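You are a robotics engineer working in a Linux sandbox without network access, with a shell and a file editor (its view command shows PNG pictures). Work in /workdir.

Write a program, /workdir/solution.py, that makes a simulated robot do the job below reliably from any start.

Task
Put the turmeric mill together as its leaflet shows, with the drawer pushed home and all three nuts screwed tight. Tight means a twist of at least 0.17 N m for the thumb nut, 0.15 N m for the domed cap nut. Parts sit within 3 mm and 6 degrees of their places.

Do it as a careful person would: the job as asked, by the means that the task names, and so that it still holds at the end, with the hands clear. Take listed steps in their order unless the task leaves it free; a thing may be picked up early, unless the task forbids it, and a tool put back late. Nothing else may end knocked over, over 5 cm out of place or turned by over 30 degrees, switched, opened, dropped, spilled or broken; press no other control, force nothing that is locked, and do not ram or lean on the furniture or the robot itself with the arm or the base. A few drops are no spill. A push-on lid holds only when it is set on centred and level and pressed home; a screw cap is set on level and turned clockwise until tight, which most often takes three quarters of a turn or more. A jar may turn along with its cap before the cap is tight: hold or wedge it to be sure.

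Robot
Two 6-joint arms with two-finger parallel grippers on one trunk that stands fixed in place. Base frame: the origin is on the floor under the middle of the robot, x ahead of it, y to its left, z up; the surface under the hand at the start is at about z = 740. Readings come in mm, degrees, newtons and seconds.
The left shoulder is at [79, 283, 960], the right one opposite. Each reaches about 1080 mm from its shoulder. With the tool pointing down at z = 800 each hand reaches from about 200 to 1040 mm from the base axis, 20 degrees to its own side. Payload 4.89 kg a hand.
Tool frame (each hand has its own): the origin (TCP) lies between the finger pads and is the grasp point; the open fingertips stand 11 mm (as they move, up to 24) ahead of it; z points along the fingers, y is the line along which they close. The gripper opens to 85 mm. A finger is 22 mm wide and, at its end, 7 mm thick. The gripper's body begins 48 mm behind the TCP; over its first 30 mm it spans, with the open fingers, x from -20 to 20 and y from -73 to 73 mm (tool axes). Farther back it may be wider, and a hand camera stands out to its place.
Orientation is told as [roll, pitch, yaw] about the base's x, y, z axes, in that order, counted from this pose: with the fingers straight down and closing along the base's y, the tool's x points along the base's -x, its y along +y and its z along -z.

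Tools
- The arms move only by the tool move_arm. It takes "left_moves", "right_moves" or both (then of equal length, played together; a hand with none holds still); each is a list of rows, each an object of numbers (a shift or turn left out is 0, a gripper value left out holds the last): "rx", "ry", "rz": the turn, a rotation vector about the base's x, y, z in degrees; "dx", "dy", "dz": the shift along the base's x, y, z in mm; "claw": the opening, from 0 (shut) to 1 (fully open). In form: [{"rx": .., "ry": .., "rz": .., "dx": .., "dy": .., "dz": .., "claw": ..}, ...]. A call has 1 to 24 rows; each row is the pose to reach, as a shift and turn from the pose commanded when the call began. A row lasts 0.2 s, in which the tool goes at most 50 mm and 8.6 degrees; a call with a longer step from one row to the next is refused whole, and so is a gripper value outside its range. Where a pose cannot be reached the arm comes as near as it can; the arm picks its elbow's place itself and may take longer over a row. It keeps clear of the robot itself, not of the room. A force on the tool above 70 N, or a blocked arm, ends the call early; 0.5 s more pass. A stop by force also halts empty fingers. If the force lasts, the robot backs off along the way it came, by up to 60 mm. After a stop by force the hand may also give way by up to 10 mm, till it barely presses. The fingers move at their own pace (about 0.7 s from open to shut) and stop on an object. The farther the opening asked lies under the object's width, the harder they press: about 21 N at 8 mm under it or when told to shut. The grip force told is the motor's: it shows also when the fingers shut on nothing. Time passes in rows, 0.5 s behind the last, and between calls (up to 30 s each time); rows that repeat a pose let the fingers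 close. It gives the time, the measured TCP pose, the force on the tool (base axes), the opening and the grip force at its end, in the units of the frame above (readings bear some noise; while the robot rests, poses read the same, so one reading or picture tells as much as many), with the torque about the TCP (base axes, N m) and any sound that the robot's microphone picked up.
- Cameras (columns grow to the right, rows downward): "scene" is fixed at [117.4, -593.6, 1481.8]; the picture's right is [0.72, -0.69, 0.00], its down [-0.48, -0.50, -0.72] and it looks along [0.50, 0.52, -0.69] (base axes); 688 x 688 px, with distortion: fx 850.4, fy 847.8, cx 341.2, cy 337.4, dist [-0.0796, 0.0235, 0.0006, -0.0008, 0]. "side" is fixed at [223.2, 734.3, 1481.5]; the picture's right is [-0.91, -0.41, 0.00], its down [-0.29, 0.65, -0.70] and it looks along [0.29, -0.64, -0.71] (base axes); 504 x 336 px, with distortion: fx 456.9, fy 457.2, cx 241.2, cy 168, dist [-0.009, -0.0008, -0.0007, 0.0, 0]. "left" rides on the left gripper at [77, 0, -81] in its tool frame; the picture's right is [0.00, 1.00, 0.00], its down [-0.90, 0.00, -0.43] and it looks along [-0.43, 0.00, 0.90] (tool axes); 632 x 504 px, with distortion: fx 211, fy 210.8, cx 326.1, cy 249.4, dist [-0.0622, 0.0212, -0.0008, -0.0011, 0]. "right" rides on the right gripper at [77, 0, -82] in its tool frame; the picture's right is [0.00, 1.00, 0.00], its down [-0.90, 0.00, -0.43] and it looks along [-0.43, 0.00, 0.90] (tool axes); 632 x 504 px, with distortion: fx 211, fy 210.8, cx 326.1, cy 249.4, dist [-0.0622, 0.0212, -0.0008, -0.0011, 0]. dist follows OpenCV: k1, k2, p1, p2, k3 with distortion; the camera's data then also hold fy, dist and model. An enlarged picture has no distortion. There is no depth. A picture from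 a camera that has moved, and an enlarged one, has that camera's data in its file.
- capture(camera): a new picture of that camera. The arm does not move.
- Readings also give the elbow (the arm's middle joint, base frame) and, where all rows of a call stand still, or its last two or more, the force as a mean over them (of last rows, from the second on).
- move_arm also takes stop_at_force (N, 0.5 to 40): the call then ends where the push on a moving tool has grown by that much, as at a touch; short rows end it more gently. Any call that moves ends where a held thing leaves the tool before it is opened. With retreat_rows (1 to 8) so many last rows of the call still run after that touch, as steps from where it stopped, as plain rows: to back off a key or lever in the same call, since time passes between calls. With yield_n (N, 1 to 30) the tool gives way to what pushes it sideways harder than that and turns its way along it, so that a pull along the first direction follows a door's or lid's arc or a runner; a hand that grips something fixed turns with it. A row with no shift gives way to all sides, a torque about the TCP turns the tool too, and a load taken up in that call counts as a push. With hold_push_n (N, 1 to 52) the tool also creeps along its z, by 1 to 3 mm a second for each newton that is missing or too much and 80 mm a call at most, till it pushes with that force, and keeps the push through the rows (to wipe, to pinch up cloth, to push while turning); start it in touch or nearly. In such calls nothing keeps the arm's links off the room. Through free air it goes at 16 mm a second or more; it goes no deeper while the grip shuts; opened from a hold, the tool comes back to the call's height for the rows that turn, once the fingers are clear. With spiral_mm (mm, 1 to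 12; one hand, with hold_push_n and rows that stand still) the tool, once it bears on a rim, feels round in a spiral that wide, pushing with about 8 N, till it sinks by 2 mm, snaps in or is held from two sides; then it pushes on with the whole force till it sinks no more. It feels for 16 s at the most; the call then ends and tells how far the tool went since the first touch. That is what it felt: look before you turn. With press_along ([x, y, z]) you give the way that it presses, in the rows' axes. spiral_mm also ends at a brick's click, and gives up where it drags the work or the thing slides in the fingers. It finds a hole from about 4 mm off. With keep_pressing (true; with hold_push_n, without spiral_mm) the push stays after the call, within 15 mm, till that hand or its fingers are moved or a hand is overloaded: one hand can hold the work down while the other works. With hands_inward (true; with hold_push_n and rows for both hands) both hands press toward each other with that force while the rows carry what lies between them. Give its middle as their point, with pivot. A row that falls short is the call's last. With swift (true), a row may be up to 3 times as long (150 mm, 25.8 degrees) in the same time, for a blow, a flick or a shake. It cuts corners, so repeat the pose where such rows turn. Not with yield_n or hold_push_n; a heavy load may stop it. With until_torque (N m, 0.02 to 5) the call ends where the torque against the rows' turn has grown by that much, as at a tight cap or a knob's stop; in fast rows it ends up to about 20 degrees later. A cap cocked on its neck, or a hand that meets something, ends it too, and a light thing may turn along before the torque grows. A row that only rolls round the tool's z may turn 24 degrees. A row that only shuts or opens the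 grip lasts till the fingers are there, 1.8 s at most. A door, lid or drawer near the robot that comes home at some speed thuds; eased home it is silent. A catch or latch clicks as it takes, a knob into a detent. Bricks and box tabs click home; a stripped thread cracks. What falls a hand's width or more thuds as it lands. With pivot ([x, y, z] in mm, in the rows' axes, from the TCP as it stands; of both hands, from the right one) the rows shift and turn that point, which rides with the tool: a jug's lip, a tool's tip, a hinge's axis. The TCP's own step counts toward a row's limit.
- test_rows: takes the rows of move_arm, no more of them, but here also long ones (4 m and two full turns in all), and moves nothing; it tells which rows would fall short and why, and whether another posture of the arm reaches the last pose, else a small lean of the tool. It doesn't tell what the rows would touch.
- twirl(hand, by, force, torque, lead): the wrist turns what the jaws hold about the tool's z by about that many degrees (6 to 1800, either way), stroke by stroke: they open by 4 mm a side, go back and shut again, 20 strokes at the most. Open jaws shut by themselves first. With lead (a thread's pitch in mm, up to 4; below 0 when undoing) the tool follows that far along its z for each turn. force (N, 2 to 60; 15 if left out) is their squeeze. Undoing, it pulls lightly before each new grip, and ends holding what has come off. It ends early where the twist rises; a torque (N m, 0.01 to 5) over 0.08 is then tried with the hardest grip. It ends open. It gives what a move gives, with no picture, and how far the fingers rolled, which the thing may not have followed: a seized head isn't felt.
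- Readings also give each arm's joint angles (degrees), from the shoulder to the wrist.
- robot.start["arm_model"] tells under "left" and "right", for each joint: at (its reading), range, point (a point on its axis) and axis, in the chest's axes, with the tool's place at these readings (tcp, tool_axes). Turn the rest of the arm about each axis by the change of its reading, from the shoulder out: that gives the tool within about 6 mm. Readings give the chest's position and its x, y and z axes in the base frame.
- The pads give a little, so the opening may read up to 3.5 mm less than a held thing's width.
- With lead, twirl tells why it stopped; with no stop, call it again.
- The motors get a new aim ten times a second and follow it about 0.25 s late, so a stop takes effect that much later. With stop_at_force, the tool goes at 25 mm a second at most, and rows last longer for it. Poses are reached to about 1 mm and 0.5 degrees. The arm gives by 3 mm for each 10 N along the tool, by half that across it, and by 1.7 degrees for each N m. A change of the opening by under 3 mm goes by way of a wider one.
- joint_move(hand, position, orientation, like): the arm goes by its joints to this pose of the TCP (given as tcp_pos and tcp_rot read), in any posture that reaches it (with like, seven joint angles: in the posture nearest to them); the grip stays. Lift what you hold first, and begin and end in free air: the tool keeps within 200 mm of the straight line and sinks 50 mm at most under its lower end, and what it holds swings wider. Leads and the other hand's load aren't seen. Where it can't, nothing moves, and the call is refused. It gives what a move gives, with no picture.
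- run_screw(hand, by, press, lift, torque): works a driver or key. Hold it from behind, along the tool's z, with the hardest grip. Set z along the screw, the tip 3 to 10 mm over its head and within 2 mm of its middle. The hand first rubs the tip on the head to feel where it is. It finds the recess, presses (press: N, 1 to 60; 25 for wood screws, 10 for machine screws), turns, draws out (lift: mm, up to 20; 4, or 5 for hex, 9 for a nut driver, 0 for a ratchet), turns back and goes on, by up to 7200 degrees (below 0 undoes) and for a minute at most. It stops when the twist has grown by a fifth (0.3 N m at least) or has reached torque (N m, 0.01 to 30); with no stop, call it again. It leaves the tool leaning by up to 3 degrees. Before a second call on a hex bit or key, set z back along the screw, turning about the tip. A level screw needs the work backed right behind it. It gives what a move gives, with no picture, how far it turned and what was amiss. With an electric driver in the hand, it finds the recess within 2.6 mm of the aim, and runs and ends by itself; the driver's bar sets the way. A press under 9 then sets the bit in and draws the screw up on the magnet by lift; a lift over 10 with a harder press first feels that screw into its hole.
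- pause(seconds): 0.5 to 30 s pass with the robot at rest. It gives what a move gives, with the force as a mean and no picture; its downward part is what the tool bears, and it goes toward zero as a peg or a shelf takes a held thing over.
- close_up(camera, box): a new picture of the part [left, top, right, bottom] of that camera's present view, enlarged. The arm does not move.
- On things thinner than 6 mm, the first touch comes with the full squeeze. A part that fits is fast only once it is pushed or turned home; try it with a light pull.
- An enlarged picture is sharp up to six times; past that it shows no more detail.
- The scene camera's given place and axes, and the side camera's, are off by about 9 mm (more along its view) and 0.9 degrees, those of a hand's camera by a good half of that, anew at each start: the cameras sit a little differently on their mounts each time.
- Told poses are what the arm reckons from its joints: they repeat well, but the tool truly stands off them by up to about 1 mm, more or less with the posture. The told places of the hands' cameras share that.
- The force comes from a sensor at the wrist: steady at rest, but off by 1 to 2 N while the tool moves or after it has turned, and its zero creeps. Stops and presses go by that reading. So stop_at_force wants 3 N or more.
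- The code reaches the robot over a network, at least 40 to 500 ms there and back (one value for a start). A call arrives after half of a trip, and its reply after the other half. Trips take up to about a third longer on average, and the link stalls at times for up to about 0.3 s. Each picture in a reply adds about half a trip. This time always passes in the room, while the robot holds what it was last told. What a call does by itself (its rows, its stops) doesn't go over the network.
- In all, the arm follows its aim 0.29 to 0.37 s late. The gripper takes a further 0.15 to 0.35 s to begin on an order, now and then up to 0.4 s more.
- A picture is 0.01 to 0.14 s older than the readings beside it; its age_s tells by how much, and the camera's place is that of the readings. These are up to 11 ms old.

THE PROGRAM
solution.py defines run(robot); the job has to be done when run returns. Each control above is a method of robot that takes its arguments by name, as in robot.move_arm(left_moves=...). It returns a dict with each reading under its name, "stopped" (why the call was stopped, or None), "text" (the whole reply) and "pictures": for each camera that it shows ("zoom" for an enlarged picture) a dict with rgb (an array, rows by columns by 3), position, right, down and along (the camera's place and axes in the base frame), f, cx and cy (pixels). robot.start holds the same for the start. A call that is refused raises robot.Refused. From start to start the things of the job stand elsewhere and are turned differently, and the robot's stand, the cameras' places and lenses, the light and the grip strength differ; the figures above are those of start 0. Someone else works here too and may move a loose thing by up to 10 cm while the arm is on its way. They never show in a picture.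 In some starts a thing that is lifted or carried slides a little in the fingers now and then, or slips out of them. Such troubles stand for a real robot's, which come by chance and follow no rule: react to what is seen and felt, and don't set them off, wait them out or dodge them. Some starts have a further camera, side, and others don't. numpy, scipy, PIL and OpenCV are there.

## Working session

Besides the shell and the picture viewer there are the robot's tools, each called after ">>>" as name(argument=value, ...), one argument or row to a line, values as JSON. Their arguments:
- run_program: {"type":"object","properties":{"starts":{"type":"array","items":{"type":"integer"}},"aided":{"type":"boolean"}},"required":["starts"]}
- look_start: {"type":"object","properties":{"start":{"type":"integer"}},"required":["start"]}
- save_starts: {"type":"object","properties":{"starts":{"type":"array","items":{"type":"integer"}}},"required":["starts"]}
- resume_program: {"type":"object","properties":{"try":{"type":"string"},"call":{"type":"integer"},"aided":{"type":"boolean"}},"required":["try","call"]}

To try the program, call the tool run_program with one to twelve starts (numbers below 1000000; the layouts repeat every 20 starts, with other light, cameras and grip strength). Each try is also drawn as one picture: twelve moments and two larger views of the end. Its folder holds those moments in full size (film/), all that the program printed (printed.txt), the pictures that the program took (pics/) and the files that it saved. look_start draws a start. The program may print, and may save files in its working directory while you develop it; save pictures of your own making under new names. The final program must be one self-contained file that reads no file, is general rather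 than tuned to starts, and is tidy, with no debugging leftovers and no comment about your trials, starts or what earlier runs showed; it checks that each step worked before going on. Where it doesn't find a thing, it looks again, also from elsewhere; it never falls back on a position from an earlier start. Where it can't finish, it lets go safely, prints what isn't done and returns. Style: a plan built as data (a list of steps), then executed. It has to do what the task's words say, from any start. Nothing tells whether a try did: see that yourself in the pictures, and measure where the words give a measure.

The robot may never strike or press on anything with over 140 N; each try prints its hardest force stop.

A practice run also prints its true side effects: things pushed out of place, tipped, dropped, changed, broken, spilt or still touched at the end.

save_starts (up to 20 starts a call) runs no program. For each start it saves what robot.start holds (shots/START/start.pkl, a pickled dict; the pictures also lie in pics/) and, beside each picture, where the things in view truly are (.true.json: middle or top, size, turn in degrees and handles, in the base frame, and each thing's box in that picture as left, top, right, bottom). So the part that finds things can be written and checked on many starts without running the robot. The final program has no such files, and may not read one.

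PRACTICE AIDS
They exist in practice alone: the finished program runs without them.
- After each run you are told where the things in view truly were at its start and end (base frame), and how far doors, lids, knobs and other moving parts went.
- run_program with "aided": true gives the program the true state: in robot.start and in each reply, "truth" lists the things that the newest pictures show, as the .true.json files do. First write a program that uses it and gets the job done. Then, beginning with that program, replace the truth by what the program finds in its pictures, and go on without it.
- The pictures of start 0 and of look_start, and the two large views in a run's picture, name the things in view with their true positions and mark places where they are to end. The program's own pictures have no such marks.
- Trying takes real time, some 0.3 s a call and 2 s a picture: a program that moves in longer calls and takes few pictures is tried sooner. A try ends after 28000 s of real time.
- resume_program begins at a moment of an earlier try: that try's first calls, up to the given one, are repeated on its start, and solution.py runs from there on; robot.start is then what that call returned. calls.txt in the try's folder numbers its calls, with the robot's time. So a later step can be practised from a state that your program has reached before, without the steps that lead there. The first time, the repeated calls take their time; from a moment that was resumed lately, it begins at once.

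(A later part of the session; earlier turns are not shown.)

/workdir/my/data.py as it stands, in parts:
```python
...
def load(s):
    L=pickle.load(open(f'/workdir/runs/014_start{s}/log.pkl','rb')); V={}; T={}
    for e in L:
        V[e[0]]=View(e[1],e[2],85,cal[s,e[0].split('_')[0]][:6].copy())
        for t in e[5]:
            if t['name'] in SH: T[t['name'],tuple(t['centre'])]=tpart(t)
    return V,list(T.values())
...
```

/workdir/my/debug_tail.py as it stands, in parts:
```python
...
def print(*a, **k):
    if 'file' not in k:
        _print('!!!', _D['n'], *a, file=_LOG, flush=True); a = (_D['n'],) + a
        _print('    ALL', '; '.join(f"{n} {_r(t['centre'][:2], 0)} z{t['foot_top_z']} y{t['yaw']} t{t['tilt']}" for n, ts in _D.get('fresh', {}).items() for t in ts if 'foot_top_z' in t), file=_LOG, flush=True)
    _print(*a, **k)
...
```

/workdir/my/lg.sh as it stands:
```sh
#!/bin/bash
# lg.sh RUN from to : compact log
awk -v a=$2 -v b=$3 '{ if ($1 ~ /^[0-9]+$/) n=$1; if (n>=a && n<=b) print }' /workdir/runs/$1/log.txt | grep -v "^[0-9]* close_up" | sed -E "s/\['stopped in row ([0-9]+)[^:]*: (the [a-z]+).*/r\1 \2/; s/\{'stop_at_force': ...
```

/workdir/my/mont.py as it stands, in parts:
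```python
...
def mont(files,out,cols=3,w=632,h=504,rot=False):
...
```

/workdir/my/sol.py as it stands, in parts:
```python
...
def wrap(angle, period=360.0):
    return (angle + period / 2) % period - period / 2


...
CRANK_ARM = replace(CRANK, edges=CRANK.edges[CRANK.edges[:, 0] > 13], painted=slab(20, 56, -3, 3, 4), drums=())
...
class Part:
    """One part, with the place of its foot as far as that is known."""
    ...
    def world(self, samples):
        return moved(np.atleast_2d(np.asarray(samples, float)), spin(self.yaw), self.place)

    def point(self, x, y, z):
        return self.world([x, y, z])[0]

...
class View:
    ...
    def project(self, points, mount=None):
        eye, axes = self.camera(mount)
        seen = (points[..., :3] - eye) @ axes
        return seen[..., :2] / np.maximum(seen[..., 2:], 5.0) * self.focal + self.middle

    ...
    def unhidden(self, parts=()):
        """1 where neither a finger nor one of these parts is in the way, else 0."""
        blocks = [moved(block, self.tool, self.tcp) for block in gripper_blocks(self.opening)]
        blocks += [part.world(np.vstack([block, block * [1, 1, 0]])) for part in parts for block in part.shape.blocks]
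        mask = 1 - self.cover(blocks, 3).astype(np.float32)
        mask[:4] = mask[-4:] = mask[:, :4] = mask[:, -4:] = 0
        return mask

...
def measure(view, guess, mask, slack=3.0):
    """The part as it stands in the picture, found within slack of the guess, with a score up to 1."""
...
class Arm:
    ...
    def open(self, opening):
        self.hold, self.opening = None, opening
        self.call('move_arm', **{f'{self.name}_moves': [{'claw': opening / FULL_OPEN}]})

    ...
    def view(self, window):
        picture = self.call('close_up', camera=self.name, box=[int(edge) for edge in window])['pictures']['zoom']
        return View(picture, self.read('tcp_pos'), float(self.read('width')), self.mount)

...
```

```bash
cd /workdir/my; bash lg.sh 022_start48 427 440 150 | grep -v '^ held' | grep -v ' l ' | cut -d' ' -f1,4,6-16 | grep -v shaft;  bash lg.sh 022_start48 440 479 150 | grep -E 'measure crank|roll'
```

```text
427 roll<tighten<fasten_crank ut0.29000000000000004 [653.4,13.6,940.8] [0.1,0.2,29.5] F [-1.2,-2.1,-1.8] T [0.16,-0.18,0.05] w 23.1 36.3 S
 -99 t0 | crank 85 z903 t0 | p nut 33 z913
 -99 t0 | crank 84 z903 t0 | p nut 33 z913
428 roll<tighten<fasten_crank {'seconds': 0.5} [653.4,13.7,940.8] [0.1,0.1,29.9] F [-1.1,-2.1,-1.8] T [0.19,-0.16,0.06] w 23.1 35.9
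 -99 t0 | crank 84 z903 t0 | p nut 33 z913
429 roll<tighten<fasten_crank [654.3,13.4,942.1] [0.3,0.1,133.7] F [-0.1,-0.1,-0.6] T [0.01,-0.02,0.01] w 33.3 0.0 
 -99 t0 | crank 84 z903 t0 | p nut 33 z913
430 twist<wrench<tighten {'seconds': 0.5} [654.3,13.4,942.2] [0.3,0.1,133.6] F [0.0,-0.4,-0.4] T [0.06,-0.01,0.0] w 33.3 0.0
431 twist<wrench<tighten {'seconds': 0.5} [654.3,13.4,942.1] [0.3,0.1,133.6] F [0.1,-0.2,-0.4] T [0.03,0.0,0.01] w 33.3 0.2
432 roll<wrench<tighten [654.2,13.4,941.7] [0.2,0.1,125.2] F [-1.0,-1.6,7.0] T [0.02,0.1,0.24] w 24.0 35.5 
 -99 t0 | crank 84 z903 t0 | p nut 31 z913
433 roll<wrench<tighten [654.0,13.3,940.8] [0.1,0.2,116.0] F [-1.0,-1.1,5.5] T [0.01,0.03,0.18] w 24.0 35.6 
 -99 t0 | crank 84 z903 t0 | p nut 31 z913
434 roll<wrench<tighten [653.9,13.2,940.3] [0.0,0.2,106.7] F [-0.7,-1.1,5.2] T [0.05,0.04,0.01] w 23.1 35.2 
 -99 t0 | crank 84 z903 t0 | p nut 31 z913
435 open<wrench<tighten [653.9,13.2,940.3] [0.0,0.1,106.7] F [0.1,-0.5,-0.3] T [0.07,0.02,0.0] w 33.3 0.1 
436 twist<wrench<tighten {'seconds': 0.5} [653.9,13.2,940.3] [0.0,0.1,106.7] F [0.0,-0.4,0.0] T [0.05,0.0,0.01] w 33.3 0.1
437 twist<wrench<tighten {'seconds': 0.5} [653.9,13.2,940.3] [0.0,0.1,106.7] F [0.2,-0.6,-0.2] T [0.08,0.03,0.01] w 33.3 0.0
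438 move<sits<tighten [654.0,13.1,992.8] [0.0,0.1,106.7] F [-0.1,-0.5,-1.1] T [0.07,0.0,0.01] w 33.3 0.1 
 nut yaw -0.0 score 0.76 ERR [0.6,-1.1,-0.3] yaw 0.0 tilt 0 moved
### crank the leaflet shows @call 439 clock 1177.3 cpu 25
 measure crank [654.5,14.8,903.2] yaw 84.9 score 0.61 ERR [-2.5,-37.2,0.2] yaw 0.9 tilt 0 moved [1.2,1.6,0.0] -1.2
447 1203.3 r roll<point_crank<traced 22 [653.8,13.6,941.8] [-0.1,0.0,-61.7] F [-2.5,-0.7,-4.2] T [0.11,-0.37,0.19] w 23.7 35.5 
 measure crank [653.5,10.3,903.2] yaw 273.3 score 0.71 ERR [-1.5,36.3,0.2] yaw 2.3 tilt 0 moved [0.1,-2.9,0.0] 2.2
454 1219.1 r roll<point_crank<traced 2 [653.7,13.2,942.0] [-0.1,0.0,24.1] F [0.4,0.2,-0.3] T [-0.1,-0.02,-0.01] w 23.7 36.2 
 measure crank [653.5,12.4,903.2] yaw 268.3 score 0.71 ERR [0.5,37.4,0.2] yaw 0.3 tilt 0 moved [0.1,-0.9,0.0] 0.5
461 1233.6 r roll<point_crank<traced 2 [653.6,13.4,941.8] [0.0,0.0,26.6] F [-0.1,0.1,0.0] T [-0.02,0.01,-0.01] w 23.7 35.8 
 measure crank [653.0,11.1,903.2] yaw 272.2 score 0.69 ERR [-1.0,36.1,0.2] yaw 2.2 tilt 0 moved [-0.4,-2.2,0.0] 2.7
468 1248.0 r roll<point_crank<traced 2 [653.6,13.5,941.9] [0.0,0.1,24.7] F [0.6,0.0,-0.7] T [-0.04,0.07,0.03] w 23.7 36.1 
 measure crank [653.5,12.3,903.2] yaw 268.5 score 0.68 ERR [0.5,37.3,0.2] yaw 0.5 tilt 0 moved [0.2,-1.0,0.0] 0.6
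475 1262.4 r roll<point_crank<traced 2 [653.1,13.6,941.8] [0.1,0.1,26.5] F [0.0,-0.2,-0.2] T [0.07,0.03,-0.03] w 23.7 36.0 
 measure crank [653.1,12.6,903.2] yaw 270.2 score 0.69 ERR [-0.9,37.6,0.2] yaw 1.2 tilt 0 moved [-0.2,-0.7,0.0] 0.7
```

```bash
cd /workdir/my; cat > crankdata.py <<'E'
import glob,pickle,os,numpy as np, rd
def data():
    out=[]
    for d in sorted(glob.glob('/workdir/runs/0[0-9][0-9]_*')):
        run=os.path.basename(d)
        if run<'017' or not os.path.exists(d+'/views.pkl'): continue
        V=pickle.load(open(d+'/views.pkl','rb'))
        tr={n:w[1] for n,_,_,w in V if len(w)==2}
        for n,_,_,w in V:
            if len(w)==4 and w[0]=='crank' and 'measure_crank' in w[3] and tr.get(n) and 'mill crank' in tr[n]:
                out.append((run,n,w[1],w[2],tr[n]['mill crank'][0]['yaw']))
    return out
if __name__=='__main__':
    from sol import *; from mont import mont
    D=data(); ims=[]; E=[]
    for run,n,p,g,y in D:
        v=rd.view(run,n); s=measure(v,Part(CRANK_ARM,p,g),v.unhidden(),1.8); E.append(wrap(s.yaw-y))
        im=cv2.resize(v.rgb[:,:,::-1],None,fx=2,fy=2,interpolation=cv2.INTER_CUBIC)
        for a,b in v.project(s.world(CRANK_ARM.edges)): cv2.circle(im,(int(2*a+.5),int(2*b+.5)),1,(255,0,0),-1)
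        ims.append(cv2.getRectSubPix(im,(640,400),tuple(map(float,2*v.project(s.point(40,0,15))))))
    print(len(E),np.mean(E),np.std(E),np.round(E,1)); mont([ims[i] for i in np.argsort(-np.abs(E))[:4]],'a.jpg',2,640,400)
E
python3 crankdata.py
```

```text
92 0.6581096529825514 1.5430076269650845 [-1.2  0.8 -1.6 -0.3  1.4 -0.6  1.4 -1.4 -2.  -1.2  1.6  1.9  0.1 -1.6
  2.2  3.  -0.5  2.   2.9 -0.3  0.8  1.  -1.6 -0.3 -1.2 -2.5  2.   2.9
  1.3  1.7  0.6  0.1  2.9 -0.2  0.   2.3 -0.9  1.6  2.6 -0.5 -1.4  0.
  0.3 -0.4  2.5 -0.3  1.6  2.5  0.9  1.6  1.9 -0.6 -2.8  2.5  2.6  1.7
  2.2 -0.9 -2.9  2.   2.2 -0.1 -0.7  0.1 -1.8  3.   0.3  0.2  3.2  3.2
 -0.8  2.1  3.1 -0.9  2.   2.6 -0.2  1.7 -0.6  2.1  0.8 -0.2  0.1  0.5
 -0.6 -0.8  0.9  2.3  0.3  2.2  0.5  1.2]
```

View /workdir/my/a.jpg

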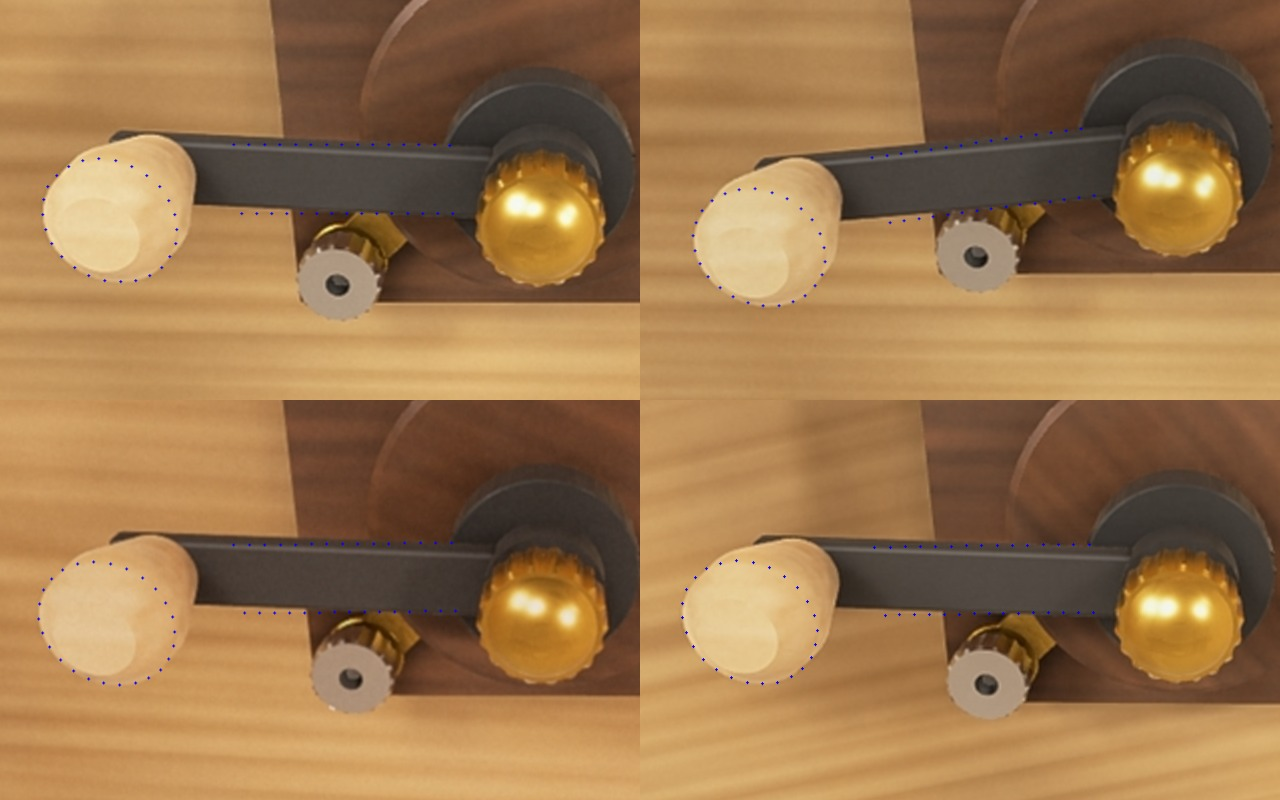

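```bash
cd /workdir/my; ls; wc -l src/*.py; cat crankdata.py
```

```text
a.jpg
b.jpg
build.py
c.jpg
cal0.pkl
cal0.py
cal1.py
cal2.py
cal3.pkl
cal3.py
col.py
crankdata.py
d.jpg
data.py
debug_tail.py
e1.py
e2.py
ed.py
geo.py
hexdata.py
lay.py
layouts.png
lg.sh
m1.txt
m2.txt
mk.sh
mkresume.py
mock.py
mock_extra.py
mont.py
mount0.pkl
o1
o2
p1.pkl
p2.pkl
probe2.py
probe_lib.py
rd.py
rest.pkl
rest_data.py
scenes0.jpg
scenes12.jpg
scenes18.jpg
scenes6.jpg
show.py
sol.py
src
src_run017
src_run019
src_run020
strokes.py
t1.py
t10.py
t11.py
t12.py
t13.py
t14.py
t15.py
t16.py
t17.py
t18.py
t19.py
t2.py
t20.py
t3.py
t4.py
t5.py
t6.py
t7.py
t8.py
t9.py
truth.txt
vis0.py
x_cycle.py
x_hex.py
x_resume.py
x_stop.py
   92 src/10_head.py
  344 src/20_shapes.py
  383 src/30_vision.py
  280 src/40_arm.py
  382 src/50_bench.py
  440 src/60_job.py
   51 src/70_plan.py
 1972 total
import glob,pickle,os,numpy as np, rd
def data():
    out=[]
    for d in sorted(glob.glob('/workdir/runs/0[0-9][0-9]_*')):
        run=os.path.basename(d)
        if run<'017' or not os.path.exists(d+'/views.pkl'): continue
        V=pickle.load(open(d+'/views.pkl','rb'))
        tr={n:w[1] for n,_,_,w in V if len(w)==2}
        for n,_,_,w in V:
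            if len(w)==4 and w[0]=='crank' and 'measure_crank' in w[3] and tr.get(n) and 'mill crank' in tr[n]:
                out.append((run,n,w[1],w[2],tr[n]['mill crank'][0]['yaw']))
    return out
if __name__=='__main__':
    from sol import *; from mont import mont
    D=data(); ims=[]; E=[]
    for run,n,p,g,y in D:
        v=rd.view(run,n); s=measure(v,Part(CRANK_ARM,p,g),v.unhidden(),1.8); E.append(wrap(s.yaw-y))
        im=cv2.resize(v.rgb[:,:,::-1],None,fx=2,fy=2,interpolation=cv2.INTER_CUBIC)
        for a,b in v.project(s.world(CRANK_ARM.edges)): cv2.circle(im,(int(2*a+.5),int(2*b+.5)),1,(255,0,0),-1)
        ims.append(cv2.getRectSubPix(im,(640,400),tuple(map(float,2*v.project(s.point(40,0,15))))))
    print(len(E),np.mean(E),np.std(E),np.round(E,1)); mont([ims[i] for i in np.argsort(-np.abs(E))[:4]],'a.jpg',2,640,400)
```

```bash
cd /workdir/my; cat src/10_head.py src/20_shapes.py
```

```text
"""Puts the turmeric mill together with two arms, guided by the hands' cameras and wrist sensors.

Lengths are in mm, angles in degrees, and heights are counted from the table top.
"""
from dataclasses import dataclass, replace
from functools import cache, cached_property
from itertools import chain, islice, pairwise

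import cv2
import numpy as np
from scipy.optimize import least_squares
from scipy.spatial import cKDTree
from scipy.spatial.transform import Rotation

TABLE = 740.0
UP = np.array([0.0, 0.0, 1.0])


class Trouble(Exception):
    """A step did not work, and may be tried again."""


class Missing(Trouble):
    """A part cannot be found, or cannot be taken where it lies."""


# ---------------------------------------------------------------- geometry

def heading(angle):
    return np.array([np.cos(np.radians(angle)), np.sin(np.radians(angle)), 0.0])


def bearing(vector):
    return float(np.degrees(np.arctan2(vector[1], vector[0])))


def wrap(angle, period=360.0):
    return (angle + period / 2) % period - period / 2


def spin(angle):
    return np.column_stack([heading(angle), heading(angle + 90), UP])


def gap(a, b):
    """Distance as seen from above."""
    return float(np.hypot(a[0] - b[0], a[1] - b[1]))


def at_height(point, z):
    return np.array([point[0], point[1], z], float)


def line(a, b, step=3.0):
    """Samples of a straight edge, each a point and a direction."""
    a, b = np.array(a, float), np.array(b, float)
    length = np.linalg.norm(b - a)
    count = max(2, round(length / step))
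    share = (np.arange(count) + 0.5) / count
    return np.hstack([a + np.outer(share, b - a), np.tile((b - a) / length, (count, 1))])


def arc(radius, z, x=0.0, y=0.0, start=0.0, end=360.0, step=3.0):
    """Samples of a level round edge, each a point and a direction."""
    count = max(round((end - start) / 22.5), round(radius * np.radians(end - start) / step))
    angles = start + (end - start) * (np.arange(count) + 0.5) / count
    return np.array([[*(heading(a) * radius + [x, y, z]), *heading(a + 90)] for a in angles])


def frame(x0, x1, y0, y1, z, step=3.0):
    corners = [(x0, y0, z), (x1, y0, z), (x1, y1, z), (x0, y1, z)]
    return np.vstack([line(corners[i - 1], corners[i], step) for i in range(4)])


def slab(x0, x1, y0, y1, z, step=5.0):
    """Points that cover a level rectangle."""
    xs, ys = (np.linspace(a, b, int(np.ceil((b - a) / step)) + 1) for a, b in ((x0, x1), (y0, y1)))
    return np.array([(x, y, z) for x in xs for y in ys], float)


def disc(radius, z, x=0.0, y=0.0, inner=0.0, step=5.0):
    """Points that cover a level disc or ring."""
    radii = np.linspace(inner, radius, int(np.ceil((radius - inner) / step)) + 1)
    return np.vstack([arc(r, z, x, y, step=step)[:, :3] for r in radii])


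def moved(samples, turn, shift):
    """Points, or edge samples, taken into another frame."""
    parts = [samples[:, :3] @ turn.T + shift]
    return np.hstack(parts + [samples[:, 3:] @ turn.T] if samples.shape[1] > 3 else parts)


# ---------------------------------------------------------------- the parts

ANY_TURN = tuple(range(0, 360, 10))


@dataclass(frozen=True)
class Grip:
    """How the fingers take a part."""
    spot: tuple            # where the TCP goes, in the part's frame
    width: float
    opening: float
    turns: tuple = ANY_TURN    # the hand's possible yaws, counted from the part's
    pitch: float = 0.0
    ahead: float = 0.0     # how far the TCP goes past that spot, along the hand's heading
    rough: bool = False    # whether it is good only for moving the part to a free spot


@dataclass(frozen=True, eq=False)
class Round:
    """A round part as a solid, by which it is known and gripped when it has fallen over."""
    corners: tuple         # (radius, height) round its section, from the foot outward and up
    waist: float           # the height along its axis at which the fingers take it then
    tilts: tuple = (90, 180)    # at which it may come to rest

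    @cached_property
    def skin(self):
        corners = [(radius, 0, z) for radius, z in self.corners]
        rings = np.vstack([corners] + [line(a, b, 5)[:, :3] for a, b in pairwise(corners)])
        return np.vstack([arc(radius, z, step=5)[:, :3] for radius, _, z in rings])

    def holds(self, points):
        radii, heights = np.array(self.corners).T
        return np.hypot(points[..., 0], points[..., 1]) < np.interp(points[..., 2], heights, radii, 0, 0) - 0.3

    def creases(self, eye):
        """Samples of the edges and the skyline that show from this point."""
        corners, found = np.array(self.corners, float), []
        bands = np.roll(corners, -1, 0) - corners
        bands /= np.linalg.norm(bands, axis=1, keepdims=True)
        for (radius, z), below, above in zip(corners, np.roll(bands, 1, 0), bands):
            rim = arc(radius, z, step=1.5)
            outward = ((eye - rim[:, :3]) * np.cross(rim[:, 3:], UP)).sum(1)
            first, second = (rise * outward > spread * (eye[2] - z) for spread, rise in (below, above))
            found.append(rim[((first != second) | first & (below @ above < 0.8)) & (radius > 0)])
        for (r0, z0), (r1, z1) in pairwise(self.corners):
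            cosine = (r0 + (r1 - r0) / (z1 - z0) * (eye[2] - z0)) / max(gap(eye, (0, 0)), 1) if z1 > z0 else 1
            for side in (1, -1) if abs(cosine) < 1 else ():
                way = heading(bearing(eye) + side * np.degrees(np.arccos(cosine)))
                found.append(line(way * r0 + z0 * UP, way * r1 + z1 * UP, 1.5))
        samples = np.vstack(found)
        rays = (eye - samples[:, :3]) / np.linalg.norm(eye - samples[:, :3], axis=1, keepdims=True)
        return samples[~self.holds(samples[:, :3] + np.arange(1.0, 30)[:, None, None] * rays).any(0)]

    def outline(self, eye, tilt, *ridges):
        """Level edge samples, on a few levels, that look from this point like its edges when it rests at this tilt."""
        turn, shift = self.resting(tilt)
        samples = moved(np.vstack([self.creases((eye - shift) @ turn), *ridges]), turn, shift)
        rays = (samples[:, :3] - eye) / (samples[:, 2:3] - eye[2])
        points, ways = samples[:, :3] - rays * wrap(samples[:, 2:3], 2), samples[:, 3:] - rays * samples[:, 5:]
        return np.hstack([points.round(3), ways / (np.linalg.norm(ways, axis=1, keepdims=True) + 1e-9)])

    def resting(self, tilt):
        """The turn and shift that lay it on the table with its top tipped toward x and its waist over the origin."""
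        turn = Rotation.from_euler('y', tilt, degrees=True).as_matrix()
        return turn, at_height(-self.waist * turn[:, 2], -(self.skin @ turn[2]).min())

    def waist_height(self, tilt):
        return float(moved(self.waist * UP[None], *self.resting(tilt))[0, 2])


@dataclass(frozen=True, eq=False)
class Shape:
    """What a kind of part looks like, standing upright with its foot at the origin."""
    name: str
    edges: np.ndarray      # edges that show from any side above
    paint: str
    painted: np.ndarray    # points that have that paint
    blocks: tuple          # the tops of convex pieces that together enclose it
    grip: Grip = None
    drums: tuple = ()      # (x, radius, bottom, top) of round pieces, whose outline depends on the view
    period: float = 0.0    # the turn after which it looks the same; 0 if it is round
    match: float = 0.4     # the least score at which it counts as seen
    round: Round = None
    tilt: float = 0.0
    spare_grips: tuple = ()

    @cached_property
    def grips(self):
        return (self.grip,)

    @cached_property
    def rough_grips(self):
        """Grips for a tight spot: leaning, and from any side of a stubby part or anywhere along a lying rod."""
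        if not self.round or self.height > 60 or self.spare_grips:
            return self.spare_grips
        rod, reach, grips = self.radius > 60, tip_reach(self.grip.width), []
        grip = replace(self.grip, opening=32, turns=(-30, 0, 30, 150, 180, 210)) if rod else replace(self.grip, turns=ANY_TURN)
        for pitch in (0, 12, -12, 30, -30):
            cosine, sine, _ = heading(pitch)
            height = max(self.round.waist_height(self.tilt) - 8, 2.5 + 11 * abs(sine)) + reach * cosine
            grips += [replace(grip, spot=(x, 0, height), pitch=pitch, ahead=(16 - reach) * sine, rough=True)
                      for x in ((0, 22, 44) if rod else (0,))]
        return tuple(grips)

    @cached_property
    def rests(self):
        """The shapes that it may have after a fall, the upright one first."""
        return (self, *(fallen(self, tilt) for tilt in (self.round.tilts if self.round else ())))

    def outline(self, eye):
        """Edge samples as seen from this point."""
        found = [self.edges]
        for x, radius, bottom, top in self.drums:
            toward = bearing(eye - [x, 0, 0])
            half = np.degrees(np.arccos(min(0.9, radius / max(gap(eye, (x, 0)), 1.0))))
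            found.append(arc(radius, top, x, 0, step=max(radius / 8, 0.7)))
            if bottom < 4:
                found.append(arc(radius, bottom, x, 0, toward - half, toward + half, 2.0))
            for side in (half, -half):
                foot = heading(toward + side) * radius + [x, 0, 0]
                found.append(line(foot + bottom * UP, foot + top * UP, 5.0))
                found[-1][:, 3:] = heading(bearing(eye - foot))    # looks just like an upright edge from there
        return np.vstack(found)

    @cached_property
    def solid(self):
        return np.vstack(self.blocks)

    @cached_property
    def surround(self):
        """Points on the table a little way round it."""
        points = disc(self.radius + 18, 0)
        distance = cKDTree(self.solid[:, :2]).query(points[:, :2])[0]
        return points[(distance > 10) & (distance < 19)]

    @cached_property
    def radius(self):
        return float(np.hypot(self.solid[:, 0], self.solid[:, 1]).max())

    @cached_property
    def height(self):
        return float(self.solid[:, 2].max())


class BoxShape(Shape):
    def outline(self, eye):
        """The top plate's edges, and those under it that it doesn't hide."""
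        low = np.vstack([frame(-half, half, -half, half, z, 10) for half, z in ((PLATE, 60.5), (75, 12), (75, 0))])
        for z in (62, BOX_TOP):
            crossing = low[:, :2] + (eye[:2] - low[:, :2]) * (z - low[:, 2:3]) / (eye[2] - low[:, 2:3])
            low = low[np.abs(crossing).max(1) > PLATE + (z == BOX_TOP)]
        return np.vstack([self.edges, low])


@dataclass(frozen=True, eq=False)
class Fallen(Shape):
    """A round part, or one with a round piece to take it by, that has fallen over with its top tipped toward its x."""
    upright: Shape = None
    foot: tuple = (0, 0)   # of the whole part, from the round piece's foot
    lean: float = 0.0      # the way in which it has tipped, in the upright part's frame
    ridges: tuple = ()     # the edges of the other pieces, in the round piece's frame
    floor: float = 0.0     # how far the fingers have to stay above the round piece's foot

    @property
    def rests(self):
        return self.upright.rests

    def outline(self, eye):
        return self.round.outline(eye, self.tilt, *self.ridges)

    @cached_property
    def next_tilt(self):
        """How it rests after it has been turned toward upright as far as a hand can do it in one go."""
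        return 90 * ((self.tilt - 15) // 90)

    @cached_property
    def grips(self):
        """The plain grip, and one that leans so that the fingers clear the table both before and after that turn."""
        pitches = (self.tilt - self.next_tilt) * np.array([1, -2]) / 3
        cosines, sines = np.cos(np.radians(pitches)), np.sin(np.radians(pitches))
        heights = np.array([self.round.waist_height(tilt) for tilt in (self.tilt, self.next_tilt)])
        room = np.minimum(heights - [0, self.floor], 20) - [2, -2] - 11 * np.abs(sines)
        aside = np.clip(np.linalg.solve(np.column_stack([cosines, -sines]), room)[1], -7, 7)
        back = tip_reach(self.grip.width) - ((room + aside * sines) / cosines).min()
        spot = (back * sines[0] - aside * cosines[0], 0, heights[0] + back * cosines[0] + aside * sines[0])
        return self.grip, replace(self.grip, spot=spot, turns=(180,), pitch=pitches[0])


@cache
def fallen(upright, tilt):
    if tilt == 0:
        return upright
    body, grip = upright.round, upright.grip
    skin, waist = moved(body.skin, *body.resting(tilt)), body.waist_height(tilt)
    inside = moved(body.skin * [0.85, 0.85, 1], *body.resting(tilt))
    grip = replace(grip, spot=(0, 0, max(waist - 8, 2.5) + tip_reach(grip.width)), turns=(0, 180))
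    shape = Fallen(upright.name, None, upright.paint, inside[inside[:, 2] > waist][::4].round(), (skin,), grip,
                   period=360, match=0.3, round=body, tilt=tilt, upright=upright)
    return replace(shape, edges=shape.outline(200 * UP))


class CrankShape(Shape):
    @cached_property
    def rests(self):
        return self, self.lying(1), self.lying(-1)

    def lying(self, side):
        """The crank on one of its sides, where it rests on the knob's flank and the hub's rim."""
        def from_knob(samples):
            return moved(samples, spin(-90 * side), [0, side * KNOB_X, 0])

        knob = fallen(KNOB, 79)
        ridges = [arc(12, z, start=90 + 90 * side, end=270 + 90 * side, step=1.5) for z in (0, 10)]
        ridges += [line((10, -7.3 * side, z), (82, -7.3 * side, z), 1.5) for z in (0, 5)]
        flank = np.vstack([line((14, -7.3 * side, 2.5), (80, -7.3 * side, 2.5)), ridges[0][::2] + [0, 0, 5, 0, 0, 0]])
        flank, bulk = (moved(from_knob(points[:, :3]), *KNOB.round.resting(79)) for points in (flank, np.vstack(ridges)))
        shape = replace(knob, name=self.name, paint=self.paint, painted=flank.round(), blocks=(*knob.blocks, bulk[::3]),
                        match=0.45, spare_grips=(replace(knob.grip, rough=True),), upright=self, foot=(0, side * KNOB_X), lean=90 * side,
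                        ridges=(from_knob(np.vstack(ridges)),), floor=9)
        return replace(shape, edges=shape.outline(200 * UP))


BOX_TOP, PLATE = 77.1, 71.82
KNOB_X = 76.5
STUD = 79.2

BOX = BoxShape(
    'box', np.vstack([frame(-PLATE, PLATE, -PLATE, PLATE, BOX_TOP, 5), arc(24.56, BOX_TOP)]),
    'brown', disc(62, BOX_TOP, inner=32, step=10),
    (slab(-72, 72, -72, 72, BOX_TOP), frame(-75, 75, -75, 75, 12, 5)[:, :3], disc(3, 94, 56, 56), disc(3, 94, -56, -56)),
    period=90)
DRAWER = Shape(
    'drawer', np.vstack([frame(-27.9, 27.9, -31, 55.4, 34), frame(-24, 24, -31, 51.4, 34),
                         frame(-35.7, 35.7, -38.8, -31, 42.6)]),
    'brass', slab(-3, 3, -55, -49, 24, 3),
    (slab(-28, 28, -31, 55, 34), slab(-36, 36, -39, -31, 43), slab(-7, 7, -56, -39, 28)),
    Grip((0, -35, 36), 71.4, 81, (90, 270)), period=360, match=0.33)
RING = Shape(
    'ring burr', np.vstack([arc(22.6, 30.4), arc(19.3, 30.4)]),
    'grey', arc(21, 30.4)[:, :3], (disc(24, 30),), Grip((0, 0, 41.5), 47, 66),
    round=Round(((16, 0), (22.6, 0), (23.8, 1.3), (23.8, 29.1), (22.6, 30.4), (19.3, 30.4)), 15))
SHAFT = Shape(
    'burr shaft', arc(14.2, 1.2, step=3),
    'dark', disc(12, 1.2, inner=6, step=3), (disc(15, 25), disc(6, 126)), Grip((0, 0, 97), 11.5, 40),
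    drums=((0, 6, 26, 102.5), (0, 2.9, 113, 125)), match=0.33,
    round=Round(((0, 0), (14.6, 0), (6, 25), (6, 102.5), (5, 102.5), (5, 111), (2.9, 111), (2.9, 126), (0, 126)), 48, (95.3,)))
HOPPER = Shape(
    'hopper', np.vstack([arc(40, 52), arc(36, 52, step=6)] + [
        samples for side, turn in ((1, 0), (-1, 180)) for samples in (
            arc(11.4, 4, side * STUD, 0, turn - 125, turn + 125, 2), arc(3.9, 4, side * STUD),
            line((side * 50, 8, 4), (side * 70, 8, 4)), line((side * 50, -8, 4), (side * 70, -8, 4)))]),
    'brass', np.vstack([arc(37, 52, step=10)[:, :3], slab(55, 73, -4, 4, 4), slab(-73, -55, -4, 4, 4)]),
    (disc(40, 52), slab(-90, 90, -11, 11, 4)),
    Grip((0, 0, 48.6), 79.3, 85, (*range(-50, 51, 10), *range(130, 231, 10)), -30), period=180)
THUMB_NUT = Shape(
    'thumb nut', np.vstack([arc(11.1, 16, step=2), arc(3.3, 16)]),
    'grey', disc(9, 16, inner=6, step=3), (disc(12, 16),), Grip((0, 0, 29), 23.3, 40), match=0.65,
    round=Round(((3.3, 0), (8.4, 0), (8.4, 3.5), (11.3, 3.5), (11.3, 16), (3.3, 16)), 10))
LID = Shape(
    'lid', np.vstack([arc(41, 9), arc(13.7, 25.6), arc(6.5, 25.6)]),
    'brown', disc(36, 9, inner=20, step=8), (disc(41, 11), disc(14, 26)), Grip((0, 0, 38), 27.5, 45))
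COLLAR = Shape(
    'collar', np.vstack([arc(20, 12.5), arc(6.6, 12.5)]),
    'black', disc(17, 12.5, inner=10, step=4), (disc(20, 13),), Grip((0, 0, 25.5), 39.5, 56),
    drums=((0, 20, 0, 12),), match=0.5, round=Round(((6.6, 0), (20, 0), (20, 12.5), (6.6, 12.5)), 6.25, (90,)))
KNOB = Shape(
    'knob', None, 'wood', None, (), Grip((0, 0, 27), 23.7, 45),
    round=Round(((0, 5), (8.4, 5), (12.2, 26), (8, 37), (0, 37)), 25))
CRANK = CrankShape(
    'crank', np.vstack([arc(12, 10, step=2), line((14, 7.3, 4), (60, 7.3, 4)),
                        line((14, -7.3, 4), (60, -7.3, 4)), arc(12.2, 26, KNOB_X)]),
    'black', np.vstack([slab(14, 56, -3, 3, 4), arc(8.5, 10)[:, :3]]),
    (disc(12, 10), slab(0, 84, -7, 7, 5), disc(12, 37, 76)), Grip((24, 0, 26.3), 14, 32, (0, 180)),
    drums=((0, 12, 0, 10),), period=360, match=0.45, spare_grips=(Grip((48, 0, 26.3), 14, 26, (0, 180), rough=True),))
CRANK_ARM = replace(CRANK, edges=CRANK.edges[CRANK.edges[:, 0] > 13], painted=slab(20, 56, -3, 3, 4), drums=())
CAP_NUT = Shape(
    'cap nut', arc(11.2, 14.5, step=3),
    'brass', disc(9, 14.5, step=3), (disc(12, 21),), Grip((0, 0, 28), 23.3, 40), drums=((0, 11.2, 1, 14.5),),
    round=Round(((3.3, 0), (8.4, 0), (8.4, 3.5), (11.3, 3.5), (11.3, 15), (9, 18.3), (5, 20.3), (0, 21)), 9,
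                (90, 120, 135, 150, 165, 180)))

LOOSE_PARTS = (HOPPER, DRAWER, LID, CRANK, RING, COLLAR, SHAFT, CAP_NUT, THUMB_NUT, THUMB_NUT)


@dataclass(eq=False)
class Part:
    """One part, with the place of its foot as far as that is known."""
    shape: Shape
    place: np.ndarray = None
    yaw: float = 0.0
    score: float = 0.0     # how well it matched the picture
    clarity: float = 0.0   # the same, by its outline alone
    fitted: bool = False
    last: np.ndarray = None    # where it was when it got lost
    slides: int = 0        # how often it has seemed to slide in the fingers

    def lose(self, near):
        self.place, self.last = None, near

    def world(self, samples):
        return moved(np.atleast_2d(np.asarray(samples, float)), spin(self.yaw), self.place)

    def point(self, x, y, z):
        return self.world([x, y, z])[0]

    def local(self, points):
        return (points - self.place) @ spin(self.yaw)


# ---------------------------------------------------------------- the hand

TILT = np.radians(25.5)
CAMERA_AXES = np.array([[0, -np.cos(TILT), -np.sin(TILT)], [1, 0, 0], [0, -np.sin(TILT), np.cos(TILT)]])
CAMERA_PLACE = np.array([77.0, 0.0, -81.0])
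FULL_OPEN = 85.0
PAD_EDGES = np.vstack([
    samples for y in (42.65, -42.65) for samples in (
        line((-5, y, 11.35), (5, y, 11.35), 0.8), line((-11, y, -13.65), (-11, y, 4.35), 1.5),
        line((9.77, y + np.sign(y), 9.35), (9.77, y + 5.5 * np.sign(y), 9.35), 0.6))])


def tip_reach(opening):
    """How far the fingertips stand ahead of the TCP."""
    return -32.3 + np.sqrt(57.15 ** 2 - (opening / 2 - 5.5) ** 2)


def gripper_blocks(opening):
    """Points on each finger and on the palm, in tool axes."""
    rings = [slab(-half, half, opening / 2, opening / 2 + thick, tip_reach(opening) - back, 7)
             for back, half, thick in ((0, 11, 7), (8, 11, 9), (17, 11, 14), (27, 13, 19), (37, 14, 26), (48, 16, 31))]
    span = 63 + 10 * opening / FULL_OPEN
    rings.append(slab(-18, 18, opening / 2, (opening / 2 + 31 + span) / 2 + 3, tip_reach(opening) - 60, 7))
    palm = [slab(-20, 20, -span, span, z, 12) for z in (-48, -63, -78)] + [arc(38, -68, step=12)[:, :3]]
    return [np.vstack(rings), np.vstack(rings) * [1, -1, 1], np.vstack(palm)]


@cache
def hand_points(opening):
    """Points on the gripper, the camera and the wrist, in tool axes."""
    wrist = [arc(45, z, step=14)[:, :3] for z in (-80, -105, -135, -165, -195)]
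    camera = [slab(50, 102, -26, 26, z, 13) for z in (-70, -95)]
    return np.vstack(gripper_blocks(opening) + wrist + camera)
```

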